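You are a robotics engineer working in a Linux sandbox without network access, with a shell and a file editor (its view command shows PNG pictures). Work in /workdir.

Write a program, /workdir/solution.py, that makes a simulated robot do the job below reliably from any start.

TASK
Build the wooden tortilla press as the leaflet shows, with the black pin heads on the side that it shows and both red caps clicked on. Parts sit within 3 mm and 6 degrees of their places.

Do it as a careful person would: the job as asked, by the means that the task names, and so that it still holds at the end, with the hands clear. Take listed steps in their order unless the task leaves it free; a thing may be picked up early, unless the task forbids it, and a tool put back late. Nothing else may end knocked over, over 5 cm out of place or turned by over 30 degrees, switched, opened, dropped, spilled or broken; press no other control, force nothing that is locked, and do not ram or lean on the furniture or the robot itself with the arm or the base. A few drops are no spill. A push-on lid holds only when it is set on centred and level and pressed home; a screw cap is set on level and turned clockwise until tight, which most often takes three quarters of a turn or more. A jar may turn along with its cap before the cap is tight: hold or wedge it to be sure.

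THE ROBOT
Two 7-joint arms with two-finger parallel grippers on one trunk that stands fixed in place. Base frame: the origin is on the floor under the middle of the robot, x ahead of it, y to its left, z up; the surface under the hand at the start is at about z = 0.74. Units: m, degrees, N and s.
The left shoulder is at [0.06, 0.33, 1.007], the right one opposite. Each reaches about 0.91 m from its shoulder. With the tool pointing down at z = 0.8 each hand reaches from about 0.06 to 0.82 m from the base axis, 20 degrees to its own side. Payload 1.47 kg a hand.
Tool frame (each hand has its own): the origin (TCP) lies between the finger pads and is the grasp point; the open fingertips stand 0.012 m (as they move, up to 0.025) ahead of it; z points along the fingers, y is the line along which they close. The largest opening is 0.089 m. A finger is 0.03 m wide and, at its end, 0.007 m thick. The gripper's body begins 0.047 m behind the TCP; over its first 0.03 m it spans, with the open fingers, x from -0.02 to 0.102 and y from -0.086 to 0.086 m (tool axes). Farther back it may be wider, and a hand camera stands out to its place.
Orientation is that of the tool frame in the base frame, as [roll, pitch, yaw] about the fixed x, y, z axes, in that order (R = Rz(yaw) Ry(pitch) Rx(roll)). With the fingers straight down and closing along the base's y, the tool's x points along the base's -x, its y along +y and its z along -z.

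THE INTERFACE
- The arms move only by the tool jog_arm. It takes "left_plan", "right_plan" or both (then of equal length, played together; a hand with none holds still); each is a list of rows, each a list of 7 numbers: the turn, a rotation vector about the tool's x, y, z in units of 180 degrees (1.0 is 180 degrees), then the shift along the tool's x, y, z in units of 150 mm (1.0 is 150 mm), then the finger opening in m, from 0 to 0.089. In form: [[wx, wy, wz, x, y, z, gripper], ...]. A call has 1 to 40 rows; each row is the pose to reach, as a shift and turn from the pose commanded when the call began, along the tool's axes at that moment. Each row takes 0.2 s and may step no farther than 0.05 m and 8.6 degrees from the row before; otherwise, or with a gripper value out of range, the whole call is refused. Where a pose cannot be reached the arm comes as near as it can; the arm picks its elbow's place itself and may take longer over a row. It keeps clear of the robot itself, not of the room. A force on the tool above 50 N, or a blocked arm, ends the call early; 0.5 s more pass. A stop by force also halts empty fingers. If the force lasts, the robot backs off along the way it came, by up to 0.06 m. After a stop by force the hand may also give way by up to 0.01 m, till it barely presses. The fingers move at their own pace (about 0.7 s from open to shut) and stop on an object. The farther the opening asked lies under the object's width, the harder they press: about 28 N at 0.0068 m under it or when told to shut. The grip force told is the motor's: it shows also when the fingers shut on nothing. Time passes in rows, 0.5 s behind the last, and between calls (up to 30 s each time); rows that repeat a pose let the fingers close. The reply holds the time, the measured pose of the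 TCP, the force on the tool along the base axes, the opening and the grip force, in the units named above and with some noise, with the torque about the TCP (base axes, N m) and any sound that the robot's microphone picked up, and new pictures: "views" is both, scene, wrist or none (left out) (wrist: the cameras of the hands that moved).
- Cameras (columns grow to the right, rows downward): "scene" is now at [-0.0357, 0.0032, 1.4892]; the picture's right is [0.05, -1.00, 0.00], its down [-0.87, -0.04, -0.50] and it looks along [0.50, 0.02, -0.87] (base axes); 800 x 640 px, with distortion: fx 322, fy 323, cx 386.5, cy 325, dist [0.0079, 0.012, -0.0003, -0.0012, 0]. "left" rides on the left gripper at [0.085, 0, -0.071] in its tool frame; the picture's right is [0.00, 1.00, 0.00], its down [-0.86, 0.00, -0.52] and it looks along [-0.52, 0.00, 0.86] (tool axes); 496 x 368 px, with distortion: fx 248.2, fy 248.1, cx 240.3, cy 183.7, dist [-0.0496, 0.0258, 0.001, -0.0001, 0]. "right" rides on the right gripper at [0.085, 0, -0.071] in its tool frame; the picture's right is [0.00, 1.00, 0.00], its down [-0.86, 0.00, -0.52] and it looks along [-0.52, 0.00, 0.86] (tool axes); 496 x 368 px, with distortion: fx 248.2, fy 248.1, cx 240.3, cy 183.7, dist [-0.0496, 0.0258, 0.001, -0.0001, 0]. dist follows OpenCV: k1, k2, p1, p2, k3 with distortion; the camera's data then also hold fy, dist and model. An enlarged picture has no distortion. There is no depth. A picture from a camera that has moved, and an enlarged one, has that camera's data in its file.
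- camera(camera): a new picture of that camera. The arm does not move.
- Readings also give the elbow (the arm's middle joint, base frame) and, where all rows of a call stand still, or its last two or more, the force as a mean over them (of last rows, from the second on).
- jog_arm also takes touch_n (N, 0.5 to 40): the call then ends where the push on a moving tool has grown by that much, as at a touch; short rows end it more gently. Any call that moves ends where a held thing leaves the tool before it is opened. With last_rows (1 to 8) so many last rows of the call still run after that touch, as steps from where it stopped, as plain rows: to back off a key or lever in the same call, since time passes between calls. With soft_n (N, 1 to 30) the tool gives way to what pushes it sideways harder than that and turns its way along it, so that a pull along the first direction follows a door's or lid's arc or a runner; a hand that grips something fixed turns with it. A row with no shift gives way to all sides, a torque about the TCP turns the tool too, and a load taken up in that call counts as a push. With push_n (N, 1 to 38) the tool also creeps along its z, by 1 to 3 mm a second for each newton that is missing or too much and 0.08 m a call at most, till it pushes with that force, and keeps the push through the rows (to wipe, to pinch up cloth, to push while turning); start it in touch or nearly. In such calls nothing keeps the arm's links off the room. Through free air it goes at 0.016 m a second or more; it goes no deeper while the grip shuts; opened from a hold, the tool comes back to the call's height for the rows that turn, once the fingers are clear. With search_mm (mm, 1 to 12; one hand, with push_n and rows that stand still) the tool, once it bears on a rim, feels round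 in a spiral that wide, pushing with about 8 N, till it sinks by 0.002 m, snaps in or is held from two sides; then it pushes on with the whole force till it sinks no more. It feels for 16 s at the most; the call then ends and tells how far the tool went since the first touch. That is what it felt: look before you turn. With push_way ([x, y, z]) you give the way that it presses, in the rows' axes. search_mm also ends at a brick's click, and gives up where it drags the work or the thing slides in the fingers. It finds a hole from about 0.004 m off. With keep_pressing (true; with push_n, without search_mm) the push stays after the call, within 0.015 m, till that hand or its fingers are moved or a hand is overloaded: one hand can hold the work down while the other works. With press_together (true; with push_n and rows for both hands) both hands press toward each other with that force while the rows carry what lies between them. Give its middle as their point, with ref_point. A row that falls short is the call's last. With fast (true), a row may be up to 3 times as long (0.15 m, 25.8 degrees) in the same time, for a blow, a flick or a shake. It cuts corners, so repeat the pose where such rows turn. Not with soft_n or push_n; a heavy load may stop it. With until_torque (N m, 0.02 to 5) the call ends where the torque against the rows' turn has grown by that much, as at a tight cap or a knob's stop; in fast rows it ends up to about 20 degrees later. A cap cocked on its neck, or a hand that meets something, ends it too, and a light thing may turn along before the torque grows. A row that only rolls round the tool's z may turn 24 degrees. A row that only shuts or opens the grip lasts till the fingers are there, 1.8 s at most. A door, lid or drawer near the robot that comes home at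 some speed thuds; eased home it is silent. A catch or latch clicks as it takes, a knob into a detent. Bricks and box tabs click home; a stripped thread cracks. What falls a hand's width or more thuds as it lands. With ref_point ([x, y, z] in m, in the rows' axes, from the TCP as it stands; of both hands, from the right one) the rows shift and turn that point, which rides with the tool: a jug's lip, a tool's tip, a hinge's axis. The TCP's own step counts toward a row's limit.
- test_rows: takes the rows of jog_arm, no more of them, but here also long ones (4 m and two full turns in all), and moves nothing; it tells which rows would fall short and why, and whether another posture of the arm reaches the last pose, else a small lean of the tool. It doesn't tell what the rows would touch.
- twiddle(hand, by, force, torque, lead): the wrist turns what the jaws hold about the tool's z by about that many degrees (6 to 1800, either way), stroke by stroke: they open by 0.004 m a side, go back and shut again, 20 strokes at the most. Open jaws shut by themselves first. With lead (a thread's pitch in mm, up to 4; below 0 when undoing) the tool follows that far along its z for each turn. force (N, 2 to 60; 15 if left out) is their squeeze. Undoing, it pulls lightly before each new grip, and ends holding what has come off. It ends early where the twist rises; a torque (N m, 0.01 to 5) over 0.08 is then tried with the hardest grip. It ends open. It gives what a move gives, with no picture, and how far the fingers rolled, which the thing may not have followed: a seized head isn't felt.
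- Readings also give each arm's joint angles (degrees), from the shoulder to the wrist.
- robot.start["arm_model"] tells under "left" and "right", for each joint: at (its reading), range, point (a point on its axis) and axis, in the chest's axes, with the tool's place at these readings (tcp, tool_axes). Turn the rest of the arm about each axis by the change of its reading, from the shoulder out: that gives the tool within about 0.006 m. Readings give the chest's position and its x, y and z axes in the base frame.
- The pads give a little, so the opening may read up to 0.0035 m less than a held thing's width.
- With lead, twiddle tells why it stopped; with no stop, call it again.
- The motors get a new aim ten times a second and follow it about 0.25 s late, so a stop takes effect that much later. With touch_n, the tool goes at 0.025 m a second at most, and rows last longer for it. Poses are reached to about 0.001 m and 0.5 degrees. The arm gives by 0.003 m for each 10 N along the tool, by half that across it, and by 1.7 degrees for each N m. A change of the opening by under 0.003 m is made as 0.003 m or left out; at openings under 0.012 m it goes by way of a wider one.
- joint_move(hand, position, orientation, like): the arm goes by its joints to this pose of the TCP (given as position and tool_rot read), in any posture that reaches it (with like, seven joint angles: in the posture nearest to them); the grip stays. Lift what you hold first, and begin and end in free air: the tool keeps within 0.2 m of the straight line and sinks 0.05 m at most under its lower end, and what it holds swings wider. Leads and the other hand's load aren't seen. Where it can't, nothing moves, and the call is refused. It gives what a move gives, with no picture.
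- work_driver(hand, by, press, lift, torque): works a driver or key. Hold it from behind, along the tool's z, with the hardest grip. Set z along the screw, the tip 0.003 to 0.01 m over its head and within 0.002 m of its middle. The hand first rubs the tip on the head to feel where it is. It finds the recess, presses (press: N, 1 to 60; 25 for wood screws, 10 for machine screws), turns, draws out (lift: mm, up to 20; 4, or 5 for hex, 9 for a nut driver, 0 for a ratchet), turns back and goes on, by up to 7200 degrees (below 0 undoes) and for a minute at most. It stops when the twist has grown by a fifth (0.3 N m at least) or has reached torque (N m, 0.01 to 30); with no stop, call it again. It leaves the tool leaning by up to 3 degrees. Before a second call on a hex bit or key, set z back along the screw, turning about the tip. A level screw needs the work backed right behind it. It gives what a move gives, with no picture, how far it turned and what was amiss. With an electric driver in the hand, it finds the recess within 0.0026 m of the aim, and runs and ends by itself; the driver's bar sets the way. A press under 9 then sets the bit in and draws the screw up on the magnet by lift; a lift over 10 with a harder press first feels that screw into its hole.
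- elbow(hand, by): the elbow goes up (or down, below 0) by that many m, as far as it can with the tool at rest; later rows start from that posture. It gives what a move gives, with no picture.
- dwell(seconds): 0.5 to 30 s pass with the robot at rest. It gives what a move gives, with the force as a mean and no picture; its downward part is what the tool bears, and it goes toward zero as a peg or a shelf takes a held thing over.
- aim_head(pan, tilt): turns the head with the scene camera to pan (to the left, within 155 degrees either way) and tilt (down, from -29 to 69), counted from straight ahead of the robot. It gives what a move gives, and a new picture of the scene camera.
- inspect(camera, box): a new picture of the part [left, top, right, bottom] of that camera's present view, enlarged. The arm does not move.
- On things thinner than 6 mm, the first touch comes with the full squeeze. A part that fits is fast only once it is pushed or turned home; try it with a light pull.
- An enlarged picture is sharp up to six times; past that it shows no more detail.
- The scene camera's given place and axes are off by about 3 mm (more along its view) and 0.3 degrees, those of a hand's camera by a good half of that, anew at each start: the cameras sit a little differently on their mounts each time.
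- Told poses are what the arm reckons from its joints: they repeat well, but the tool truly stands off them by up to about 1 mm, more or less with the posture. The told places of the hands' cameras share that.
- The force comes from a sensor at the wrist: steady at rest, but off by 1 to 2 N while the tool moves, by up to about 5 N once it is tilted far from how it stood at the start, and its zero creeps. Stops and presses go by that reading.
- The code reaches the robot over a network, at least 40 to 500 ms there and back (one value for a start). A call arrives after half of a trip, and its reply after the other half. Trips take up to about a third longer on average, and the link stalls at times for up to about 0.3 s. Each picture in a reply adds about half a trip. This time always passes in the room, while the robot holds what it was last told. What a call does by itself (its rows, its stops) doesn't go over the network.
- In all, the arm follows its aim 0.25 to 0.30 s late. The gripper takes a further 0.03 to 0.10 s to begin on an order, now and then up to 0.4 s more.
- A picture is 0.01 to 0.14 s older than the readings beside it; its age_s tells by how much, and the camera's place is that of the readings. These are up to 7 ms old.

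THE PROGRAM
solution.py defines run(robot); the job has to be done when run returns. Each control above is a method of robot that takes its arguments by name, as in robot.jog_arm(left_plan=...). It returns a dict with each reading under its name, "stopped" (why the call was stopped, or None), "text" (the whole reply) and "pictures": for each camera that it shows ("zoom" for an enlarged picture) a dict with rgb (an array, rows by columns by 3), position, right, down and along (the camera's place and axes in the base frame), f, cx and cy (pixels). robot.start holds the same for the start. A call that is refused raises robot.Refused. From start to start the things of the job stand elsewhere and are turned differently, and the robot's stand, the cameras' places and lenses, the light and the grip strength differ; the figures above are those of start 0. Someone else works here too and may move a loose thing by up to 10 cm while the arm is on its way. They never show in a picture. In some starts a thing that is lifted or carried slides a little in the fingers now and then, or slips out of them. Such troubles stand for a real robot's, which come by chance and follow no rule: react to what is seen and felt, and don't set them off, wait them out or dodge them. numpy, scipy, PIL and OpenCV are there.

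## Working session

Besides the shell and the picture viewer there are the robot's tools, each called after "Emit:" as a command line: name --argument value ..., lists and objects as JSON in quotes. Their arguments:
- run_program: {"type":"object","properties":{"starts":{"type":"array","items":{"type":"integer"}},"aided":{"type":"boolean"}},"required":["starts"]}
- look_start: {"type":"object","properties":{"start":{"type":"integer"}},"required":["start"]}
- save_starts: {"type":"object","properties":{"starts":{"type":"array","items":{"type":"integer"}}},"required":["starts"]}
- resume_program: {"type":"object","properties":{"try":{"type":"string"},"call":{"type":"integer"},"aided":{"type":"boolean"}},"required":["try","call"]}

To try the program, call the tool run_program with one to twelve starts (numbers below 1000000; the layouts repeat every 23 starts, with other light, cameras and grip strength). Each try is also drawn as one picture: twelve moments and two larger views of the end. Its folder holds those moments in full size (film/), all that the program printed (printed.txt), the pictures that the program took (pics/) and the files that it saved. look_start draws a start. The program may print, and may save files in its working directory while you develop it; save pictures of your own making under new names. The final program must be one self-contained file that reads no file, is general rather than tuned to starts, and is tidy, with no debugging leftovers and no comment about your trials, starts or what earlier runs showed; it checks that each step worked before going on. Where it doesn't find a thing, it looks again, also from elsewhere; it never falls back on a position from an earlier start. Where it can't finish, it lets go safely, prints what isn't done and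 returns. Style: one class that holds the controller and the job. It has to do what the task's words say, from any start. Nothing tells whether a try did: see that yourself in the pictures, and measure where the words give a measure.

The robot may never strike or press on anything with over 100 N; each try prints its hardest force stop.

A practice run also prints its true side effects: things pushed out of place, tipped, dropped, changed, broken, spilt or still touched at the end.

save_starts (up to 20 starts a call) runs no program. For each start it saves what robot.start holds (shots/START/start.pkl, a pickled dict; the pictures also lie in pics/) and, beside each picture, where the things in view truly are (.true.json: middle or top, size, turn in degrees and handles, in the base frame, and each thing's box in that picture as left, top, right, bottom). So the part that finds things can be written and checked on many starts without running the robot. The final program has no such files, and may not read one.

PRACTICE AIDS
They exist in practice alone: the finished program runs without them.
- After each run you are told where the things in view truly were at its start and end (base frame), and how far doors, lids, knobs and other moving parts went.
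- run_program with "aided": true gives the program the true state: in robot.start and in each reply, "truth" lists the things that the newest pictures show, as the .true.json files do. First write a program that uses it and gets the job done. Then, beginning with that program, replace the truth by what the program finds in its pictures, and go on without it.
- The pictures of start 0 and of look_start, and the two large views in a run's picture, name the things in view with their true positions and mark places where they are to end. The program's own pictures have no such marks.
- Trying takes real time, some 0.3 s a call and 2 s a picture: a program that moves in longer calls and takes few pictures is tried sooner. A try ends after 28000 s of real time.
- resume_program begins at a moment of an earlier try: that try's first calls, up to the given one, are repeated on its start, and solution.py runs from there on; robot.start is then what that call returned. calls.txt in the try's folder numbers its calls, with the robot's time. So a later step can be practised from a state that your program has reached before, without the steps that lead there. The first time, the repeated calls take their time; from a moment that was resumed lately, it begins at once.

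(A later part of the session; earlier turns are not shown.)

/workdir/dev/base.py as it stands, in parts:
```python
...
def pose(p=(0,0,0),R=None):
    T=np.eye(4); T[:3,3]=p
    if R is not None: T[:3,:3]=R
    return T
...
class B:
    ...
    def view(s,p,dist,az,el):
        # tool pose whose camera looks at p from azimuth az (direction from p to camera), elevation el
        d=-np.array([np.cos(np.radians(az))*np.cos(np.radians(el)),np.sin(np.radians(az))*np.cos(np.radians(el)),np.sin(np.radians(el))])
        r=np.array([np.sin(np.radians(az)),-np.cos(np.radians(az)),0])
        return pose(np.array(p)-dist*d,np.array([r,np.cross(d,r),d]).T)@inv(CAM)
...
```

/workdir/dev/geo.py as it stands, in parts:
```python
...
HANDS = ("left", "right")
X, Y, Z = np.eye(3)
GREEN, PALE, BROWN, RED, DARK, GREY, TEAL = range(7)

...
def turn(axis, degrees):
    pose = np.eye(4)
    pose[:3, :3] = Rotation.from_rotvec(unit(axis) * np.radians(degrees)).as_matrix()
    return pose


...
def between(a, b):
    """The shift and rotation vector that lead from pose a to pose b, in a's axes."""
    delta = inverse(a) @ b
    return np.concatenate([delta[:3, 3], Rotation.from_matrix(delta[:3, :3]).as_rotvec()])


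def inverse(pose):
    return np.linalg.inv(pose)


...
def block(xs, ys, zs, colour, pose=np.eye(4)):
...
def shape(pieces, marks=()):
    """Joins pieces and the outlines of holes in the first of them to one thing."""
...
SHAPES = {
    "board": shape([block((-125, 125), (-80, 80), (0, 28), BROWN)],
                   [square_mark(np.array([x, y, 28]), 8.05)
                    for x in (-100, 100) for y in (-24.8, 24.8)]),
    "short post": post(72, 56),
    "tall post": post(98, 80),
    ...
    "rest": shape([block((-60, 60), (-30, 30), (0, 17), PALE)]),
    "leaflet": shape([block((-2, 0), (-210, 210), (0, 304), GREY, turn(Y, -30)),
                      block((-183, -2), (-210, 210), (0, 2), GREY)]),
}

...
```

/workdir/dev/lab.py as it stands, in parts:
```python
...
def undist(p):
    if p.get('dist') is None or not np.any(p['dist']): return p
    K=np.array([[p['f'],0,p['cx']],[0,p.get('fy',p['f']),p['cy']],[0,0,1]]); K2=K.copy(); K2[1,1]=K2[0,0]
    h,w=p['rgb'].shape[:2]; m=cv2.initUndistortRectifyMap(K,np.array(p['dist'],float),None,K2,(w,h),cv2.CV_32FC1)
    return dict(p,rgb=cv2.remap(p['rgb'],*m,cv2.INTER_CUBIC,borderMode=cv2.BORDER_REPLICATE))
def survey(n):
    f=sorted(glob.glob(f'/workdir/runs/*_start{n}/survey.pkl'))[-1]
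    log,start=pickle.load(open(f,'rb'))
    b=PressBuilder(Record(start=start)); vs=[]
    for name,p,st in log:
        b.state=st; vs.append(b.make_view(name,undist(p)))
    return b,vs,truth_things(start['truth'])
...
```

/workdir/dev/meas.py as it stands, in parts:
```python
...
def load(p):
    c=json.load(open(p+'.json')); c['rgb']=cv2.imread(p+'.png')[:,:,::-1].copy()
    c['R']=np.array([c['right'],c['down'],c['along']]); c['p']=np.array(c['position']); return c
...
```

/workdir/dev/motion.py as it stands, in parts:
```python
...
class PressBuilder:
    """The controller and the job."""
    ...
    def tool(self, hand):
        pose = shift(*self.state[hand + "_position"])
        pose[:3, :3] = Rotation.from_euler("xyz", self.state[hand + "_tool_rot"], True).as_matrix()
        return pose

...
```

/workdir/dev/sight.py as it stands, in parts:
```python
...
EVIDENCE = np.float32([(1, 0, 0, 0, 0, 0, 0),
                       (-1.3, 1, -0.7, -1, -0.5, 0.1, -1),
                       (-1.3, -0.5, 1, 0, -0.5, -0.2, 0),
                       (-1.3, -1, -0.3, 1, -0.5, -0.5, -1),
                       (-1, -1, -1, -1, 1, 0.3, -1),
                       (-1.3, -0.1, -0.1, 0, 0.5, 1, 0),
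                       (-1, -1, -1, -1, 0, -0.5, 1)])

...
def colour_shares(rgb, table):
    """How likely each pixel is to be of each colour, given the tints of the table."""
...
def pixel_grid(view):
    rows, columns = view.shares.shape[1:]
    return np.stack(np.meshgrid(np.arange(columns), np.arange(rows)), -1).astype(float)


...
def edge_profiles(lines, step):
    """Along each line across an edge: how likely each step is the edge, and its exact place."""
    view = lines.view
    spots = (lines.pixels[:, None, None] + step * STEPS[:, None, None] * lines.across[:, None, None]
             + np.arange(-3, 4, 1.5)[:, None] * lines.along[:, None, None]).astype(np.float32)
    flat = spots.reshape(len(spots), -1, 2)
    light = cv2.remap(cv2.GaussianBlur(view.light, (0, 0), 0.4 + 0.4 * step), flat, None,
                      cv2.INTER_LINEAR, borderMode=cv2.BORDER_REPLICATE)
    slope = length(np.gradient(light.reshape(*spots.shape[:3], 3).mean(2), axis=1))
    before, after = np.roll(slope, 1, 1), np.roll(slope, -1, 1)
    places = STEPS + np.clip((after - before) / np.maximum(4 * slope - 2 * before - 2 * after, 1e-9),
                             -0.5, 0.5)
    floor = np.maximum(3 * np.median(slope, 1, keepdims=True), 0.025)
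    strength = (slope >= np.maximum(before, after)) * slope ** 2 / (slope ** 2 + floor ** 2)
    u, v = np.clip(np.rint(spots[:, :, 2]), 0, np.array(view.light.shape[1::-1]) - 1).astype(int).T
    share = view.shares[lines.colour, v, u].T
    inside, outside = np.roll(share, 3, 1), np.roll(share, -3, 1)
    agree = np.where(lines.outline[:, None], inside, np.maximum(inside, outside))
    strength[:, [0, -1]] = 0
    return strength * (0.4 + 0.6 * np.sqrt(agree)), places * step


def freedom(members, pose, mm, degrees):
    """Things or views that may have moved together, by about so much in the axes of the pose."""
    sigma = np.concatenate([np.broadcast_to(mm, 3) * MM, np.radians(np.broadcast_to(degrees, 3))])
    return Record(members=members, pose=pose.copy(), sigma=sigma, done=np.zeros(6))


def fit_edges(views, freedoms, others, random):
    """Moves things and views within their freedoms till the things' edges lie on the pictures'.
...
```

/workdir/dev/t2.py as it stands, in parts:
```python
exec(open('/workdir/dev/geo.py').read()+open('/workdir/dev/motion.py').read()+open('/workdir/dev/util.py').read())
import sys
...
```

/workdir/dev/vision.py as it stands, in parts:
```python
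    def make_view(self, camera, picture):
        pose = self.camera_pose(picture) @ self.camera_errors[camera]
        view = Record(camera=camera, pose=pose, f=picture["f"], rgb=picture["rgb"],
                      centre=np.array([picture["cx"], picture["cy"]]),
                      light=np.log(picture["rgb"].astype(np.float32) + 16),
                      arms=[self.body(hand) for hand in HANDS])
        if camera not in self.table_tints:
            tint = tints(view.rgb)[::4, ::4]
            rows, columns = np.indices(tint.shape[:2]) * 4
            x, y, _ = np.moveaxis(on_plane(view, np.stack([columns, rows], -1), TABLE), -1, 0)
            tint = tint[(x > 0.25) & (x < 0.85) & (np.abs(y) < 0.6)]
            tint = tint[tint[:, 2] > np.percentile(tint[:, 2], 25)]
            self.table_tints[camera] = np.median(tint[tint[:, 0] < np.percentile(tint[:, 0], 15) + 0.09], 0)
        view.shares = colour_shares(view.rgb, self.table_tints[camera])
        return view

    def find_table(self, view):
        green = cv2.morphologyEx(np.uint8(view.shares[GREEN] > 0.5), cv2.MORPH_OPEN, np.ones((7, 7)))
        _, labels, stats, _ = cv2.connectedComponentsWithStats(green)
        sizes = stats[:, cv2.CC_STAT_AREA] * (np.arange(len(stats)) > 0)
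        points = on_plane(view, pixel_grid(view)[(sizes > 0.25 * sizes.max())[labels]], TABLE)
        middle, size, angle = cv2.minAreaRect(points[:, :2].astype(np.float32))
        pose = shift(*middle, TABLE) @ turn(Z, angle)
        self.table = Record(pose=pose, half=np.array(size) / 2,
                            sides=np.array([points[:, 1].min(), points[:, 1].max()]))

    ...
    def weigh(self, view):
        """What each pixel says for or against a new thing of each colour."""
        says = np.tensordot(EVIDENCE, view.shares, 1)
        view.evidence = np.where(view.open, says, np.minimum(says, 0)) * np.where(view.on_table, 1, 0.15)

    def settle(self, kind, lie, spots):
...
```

View /workdir/pics/m.png

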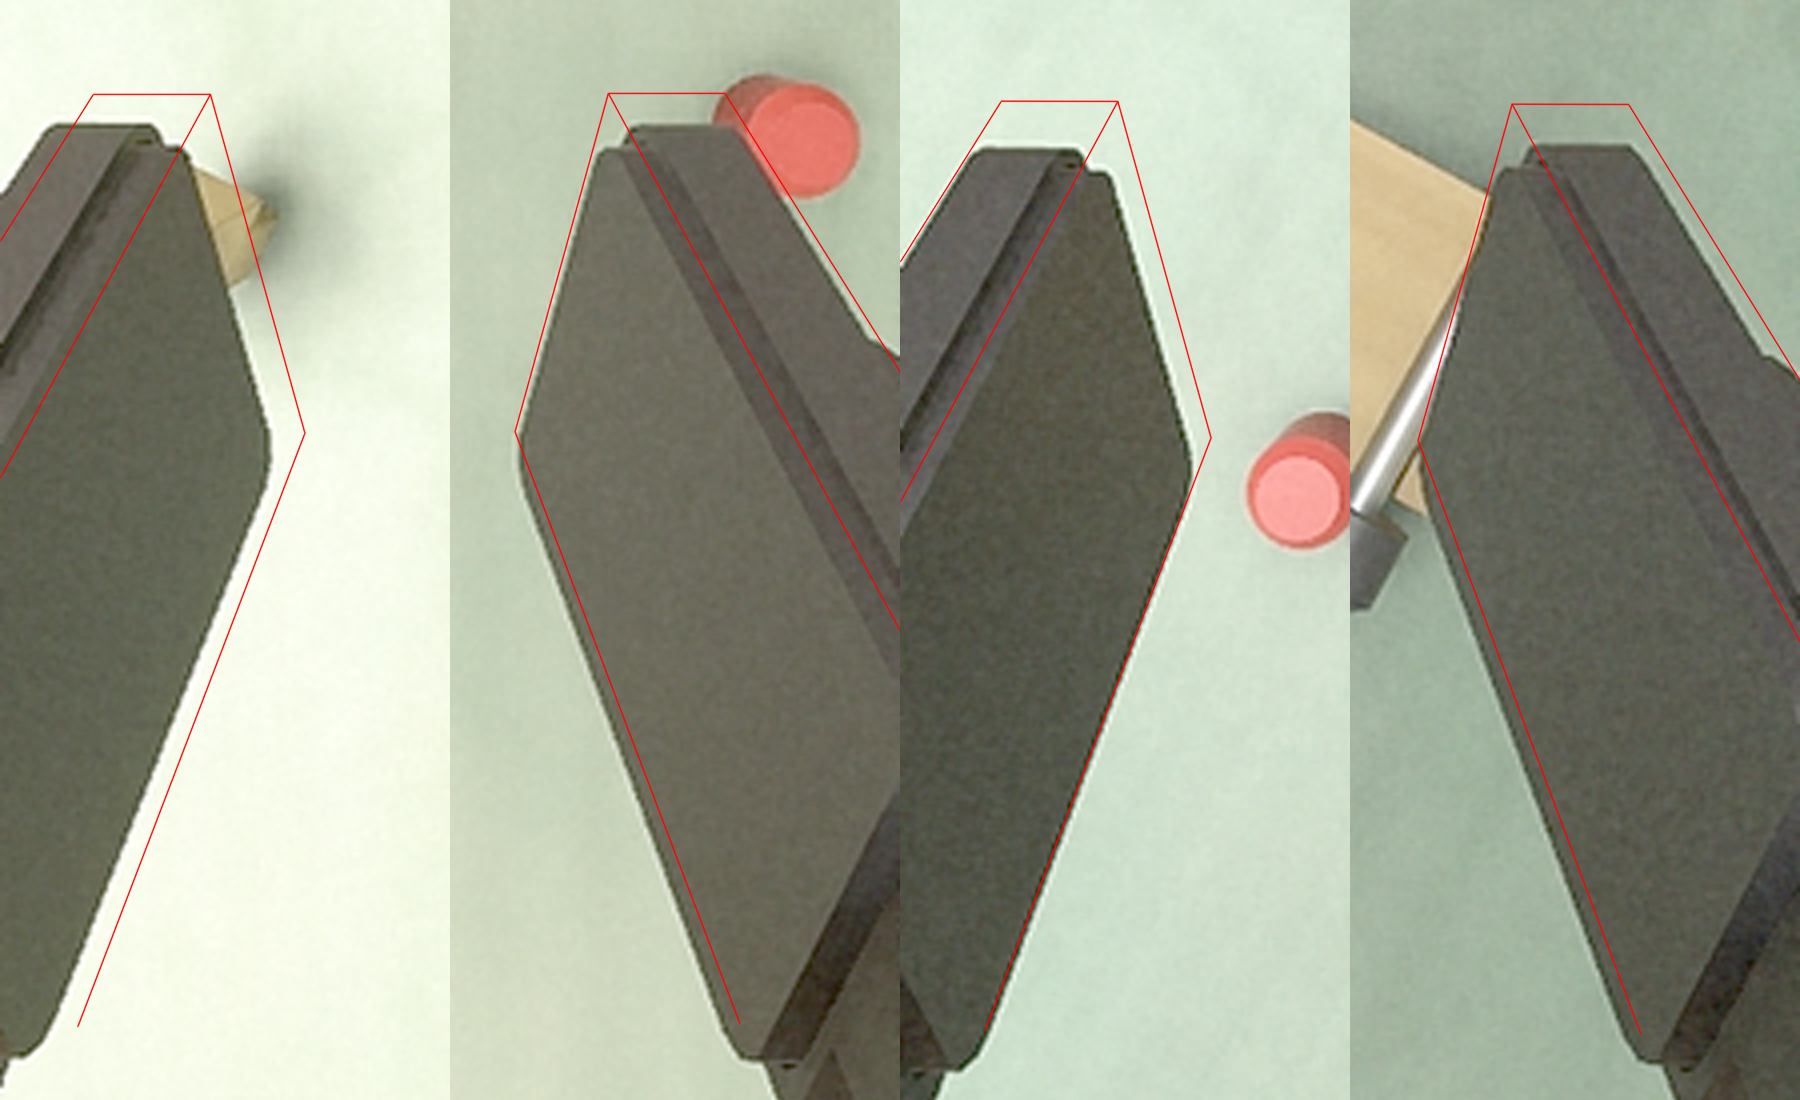

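```bash
cd /workdir; cat > dev/v4.py <<'E'
exec(open('/workdir/dev/lab.py').read())
V=[]
for n in (0,1,2,4,5,6,10,11,19,20,21):
    b,vs,tr=survey(n)
    for v in (vs[4],vs[6]):
        v.arms=[]; v.T=v.pose@inverse(b.mounts[v.camera]); V.append(v)
V2=[]
for n in [3,7,8,9,12,13,14,15,16,17,18,22,23,24,29,33,34]:
    s=pickle.load(open(f'/workdir/shots/{n}/start.pkl','rb')); b=PressBuilder(Record(start=s))
    for h in HANDS:
        b.table_tints[h]=np.float32([-.15,-.18,4.8]); v=b.make_view(h,undist(s['pictures'][h])); v.arms=[]; v.T=b.tool(h); V2.append(v)
def fing(a0,a1,b,c,d,e,f,i):
    P=[]
    for s in(-1,1): P+=[block((a0,a1),sorted((s*i,s*(i+f))),(-26,b),DARK),block((a0,e),sorted((s*(i+f),s*(i+d))),(-1,c),DARK)]
    sh=shape(P); sh.crease[:]=False
    return sh
def run(p,V):
    sh=fing(*p); out=[]
    for v in V:
        t=Record(kind='f',shape=sh,pose=v.T.copy())
        fit_edges([v],[freedom([t],t.pose,2,0.01)],[],np.random.default_rng(0))
        out.append([*between(v.T,t.pose)[:3]*1e3,t.support])
    return np.array(out)
p=np.array([-14.75,14.75,10.2,11,8,15.5,2,44.4])
r=run(p,V); print(r.mean(0),r.std(0))
for st in (.6,.3,.15):
    for k in (0,1,3,4,6):
        best=run(p,V[::2])[:,3].mean()
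        for sg in(1,-1):
            while True:
                q=p.copy(); q[k]+=sg*st; sc=run(q,V[::2])[:,3].mean()
                if sc>best+1e-3: p,best=q,sc
                else: break
    print(p,best)
r=run(p,V); print(r,r.mean(0),r.std(0)); r2=run(p,V2); print(r2.mean(0),np.median(r2,0),r2.std(0))
E
time python dev/v4.py
```

```text
[-0.06  -0.555  0.409  0.646] [1.226 0.823 1.193 0.029]
[-13.55  16.55  10.2   11.     8.    15.5    2.6   44.4 ] 0.7487409250220378
[-12.95  16.25  10.2   11.     8.3   15.5    2.9   44.4 ] 0.7775356286043142
[-12.95  16.1   10.2   11.15   8.3   15.5    2.9   44.4 ] 0.7824027731318325
[[-1.991 -1.425  1.806  0.8  ]
 [-1.228 -1.339  1.619  0.776]
 [-1.596 -1.035 -0.77   0.785]
 [-1.757  0.796  1.712  0.768]
 [-3.401 -1.567  2.293  0.754]
 [-0.655  0.181 -0.665  0.774]
 [-1.634 -0.844 -0.226  0.791]
 [-0.673 -0.326  0.956  0.775]
 [ 0.548 -0.68  -0.585  0.806]
 [-2.779  0.608  0.513  0.772]
 [ 0.546  0.425 -1.817  0.802]
 [-4.295 -1.139  1.716  0.749]
 [-0.058 -1.013 -1.828  0.783]
 [-2.249 -1.546  2.723  0.78 ]
 [-2.155  0.239  0.415  0.786]
 [-0.918 -0.14  -0.671  0.8  ]
 [-3.195 -0.506 -0.151  0.771]
 [ 0.186 -1.705  1.49   0.79 ]
 [ 0.067 -0.975 -0.979  0.76 ]
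 [-4.212 -1.327  1.868  0.766]
 [-1.887  1.182  0.287  0.77 ]
 [-0.552  0.276 -1.677  0.793]] [-1.54  -0.539  0.365  0.779] [1.401 0.842 1.364 0.015]
[-1.023 -0.206  0.054  0.661] [-1.275 -0.231  0.1    0.667] [1.401 0.896 1.834 0.05 ]
real	0m34.261s
user	0m49.150s
sys	0m0.702s
```

```bash
cd /workdir; python - <<'E'
s=open('dev/geo.py').read()
s=s.replace('''                      block((-183, -2), (-210, 210), (0, 2), GREY)]),
''','''                      block((-190, -2), (-210, 210), (0, 2), PAPER)]),
    "open fingers": shape([block((-14.2, 14.8), sorted((s * y0, s * y1)), zs, DARK) for s in (-1, 1)
                           for y0, y1, zs in ((44.4, 47.2, (-26, 10.4)), (47.2, 52.7, (-1, 11)))]),
''').replace("block((-2, 0), (-210, 210), (0, 304), GREY, turn(Y, -30))","block((-2, 0), (-210, 210), (0, 304), PAPER, turn(Y, -30))").replace("GREY, TEAL = range(7)","GREY, TEAL, PAPER = range(8)")
open('dev/geo.py','w').write(s)
s=open('dev/sight.py').read()
s=s.replace("(-1, -1, -1, -1, 0, -0.5, 1)])","(-1, -1, -1, -1, 0, -0.5, 1),\n                       (-1.3, 0.5, 0.2, 0.3, 0.8, 1, 0.3)])")
s=s.replace("share = view.shares[lines.colour, v, u].T","share = np.clip(view.says[lines.colour, v, u].T, 0, 1)")
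s=s.replace("view.shares.shape[1:]","view.light.shape[:2]")
open('dev/sight.py','w').write(s)
s=open('dev/vision.py').read()
s=s.replace("view.shares = colour_shares(view.rgb, self.table_tints[camera])","view.says = np.tensordot(EVIDENCE, colour_shares(view.rgb, self.table_tints[camera]), 1)")
s=s.replace("view.shares[GREEN]","view.says[GREEN]").replace("view.shares.shape","view.says.shape")
s=s.replace("""        says = np.tensordot(EVIDENCE, view.shares, 1)
        view.evidence = np.where(view.open, says, np.minimum(says, 0)) * np.where(view.on_table, 1, 0.15)
""","""        view.evidence = np.where(view.open, view.says, np.minimum(view.says, 0))
        view.evidence[:, ~view.on_table] *= 0.15
""")
s=s.replace('''    def find_table(self, view):''','''    def calibrate(self, view):
        """Learns how a hand's camera sits on its mount from where it shows the open fingers."""
        hand = view.camera
        tool = view.pose @ inverse(self.mounts[hand] @ self.camera_errors[hand])
        fingers = Record(kind="open fingers", shape=SHAPES["open fingers"], pose=tool.copy())
        view.arms = []
        fit_edges([view], [freedom([fingers], tool, 2, 0.01)], [], self.random)
        if fingers.support > 0.35:
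            self.camera_errors[hand] = (inverse(tool @ self.mounts[hand]) @ tool
                                        @ inverse(fingers.pose) @ view.pose)
        return fingers.support

    def find_table(self, view):''')
open('dev/vision.py','w').write(s)
E
cat > dev/v4.py <<'E'
exec(open('/workdir/dev/lab.py').read())
R=[]
for n in (0,1,2,4,5,6,10,11,19,20,21):
    b,vs,tr=survey(n)
    for w,z in (vs[3:5],vs[5:7]):
        h=z.camera; T=z.pose@inverse(b.mounts[h]); out=[]
        bd=[t for t in tr if t.kind=='board'][0]; p0=bd.pose.copy()
        def be():
            bd.pose=p0.copy(); fit_edges([w],[freedom([bd],bd.pose,(4,4,.01),(.01,.01,1))],[],b.random); e=(bd.pose-p0)[:2,3]*1e3; bd.pose=p0; return e
        e0=be(); wa=w.arms
        for v in (w,z):
            b.camera_errors[h]=np.eye(4); sp=b.calibrate(v); out+=[*b.mounts[h][:3,:3]@b.camera_errors[h][:3,3]*1e3,sp]
        w.arms=wa; w.pose=w.pose@b.camera_errors[h]
        R.append(out+[*e0,*be()])
R=np.array(R); print(R.round(2)); print(R.mean(0),R.std(0),(R[:,:3]-R[:,4:7]).std(0))
E
time python dev/v4.py
```

```text
[[ 0.54  1.5  -1.34  0.69  0.75  1.43 -1.35  0.73  1.98 -0.26  0.58 -0.97]
 [-0.21  1.39 -1.1   0.56 -0.02  1.34 -1.16  0.62  0.49 -0.89  1.81 -0.99]
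 [ 0.14  1.13  1.38  0.64  0.31  1.03  1.24  0.7   2.51  1.75  1.45  1.33]
 [ 0.34 -0.7  -1.19  0.68  0.51 -0.77 -1.21  0.7   0.7   0.21 -0.09  0.73]
 [ 1.96  1.64 -1.73  0.65  2.16  1.58 -1.79  0.68  0.34  2.92 -0.63  0.71]
 [-0.77 -0.08  1.19  0.66 -0.61 -0.16  1.09  0.68  1.3   1.96  1.21  1.38]
 [ 0.22  0.89  0.77  0.66  0.38  0.83  0.67  0.68  0.42  0.64  0.09 -0.16]
 [-0.78  0.38 -0.49  0.68 -0.57  0.33 -0.52  0.71  0.42  1.3   0.28  0.57]
 [-1.96  0.74  1.12  0.65 -1.78  0.67  1.08  0.7  -0.51 -1.61 -1.1  -0.17]
 [ 1.37 -0.53  0.07  0.64  1.55 -0.6   0.    0.68 -2.23 -0.38 -2.96  1.39]
 [-1.95 -0.38  2.41  0.68 -1.79 -0.44  2.21  0.73 -0.84 -1.49 -0.4   0.25]
 [ 2.74  1.22 -1.14  0.55  3.03  1.13 -1.28  0.62 -1.49 -3.44 -0.54  0.05]
 [-1.38  1.08  2.31  0.67 -1.18  1.01  2.21  0.73 -0.07 -2.57 -1.59 -0.75]
 [ 0.83  1.6  -2.18  0.63  1.01  1.54 -2.26  0.69 -3.61  0.18 -1.92  1.16]
 [ 0.71 -0.15  0.07  0.61  0.93 -0.23  0.04  0.71 -0.82 -0.03 -0.59 -1.08]
 [-0.53  0.25  1.17  0.61 -0.32  0.15  1.09  0.67 -1.61 -0.87 -1.42 -1.15]
 [ 1.78  0.54  0.65  0.66  1.95  0.49  0.6   0.68  2.44  1.62  2.9  -0.64]
 [-1.58  1.78 -0.98  0.68 -1.44  1.69 -1.05  0.74  0.17  3.3   0.65  0.99]
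 [-1.5   1.01  1.59  0.63 -1.32  0.95  1.42  0.71  1.73 -2.91  0.67 -1.07]
 [ 2.67  1.41 -1.26  0.58  2.92  1.33 -1.35  0.65 -1.78 -3.45 -0.28 -0.3 ]
 [ 0.44 -1.09  0.33  0.6   0.63 -1.18  0.23  0.67 -0.56 -0.67  0.61 -1.41]
 [-0.91 -0.22  2.3   0.62 -0.7  -0.29  2.12  0.64  0.01  1.15 -0.78  0.12]]
[ 0.098  0.61   0.181  0.637  0.291  0.538  0.093  0.687 -0.045 -0.161 -0.093 -0.   ] [1.379 0.835 1.375 0.038 1.397 0.838 1.345 0.033 1.507 1.879 1.294 0.906] [0.031 0.014 0.053]
real	0m17.675s
user	0m28.163s
sys	0m0.392s
```

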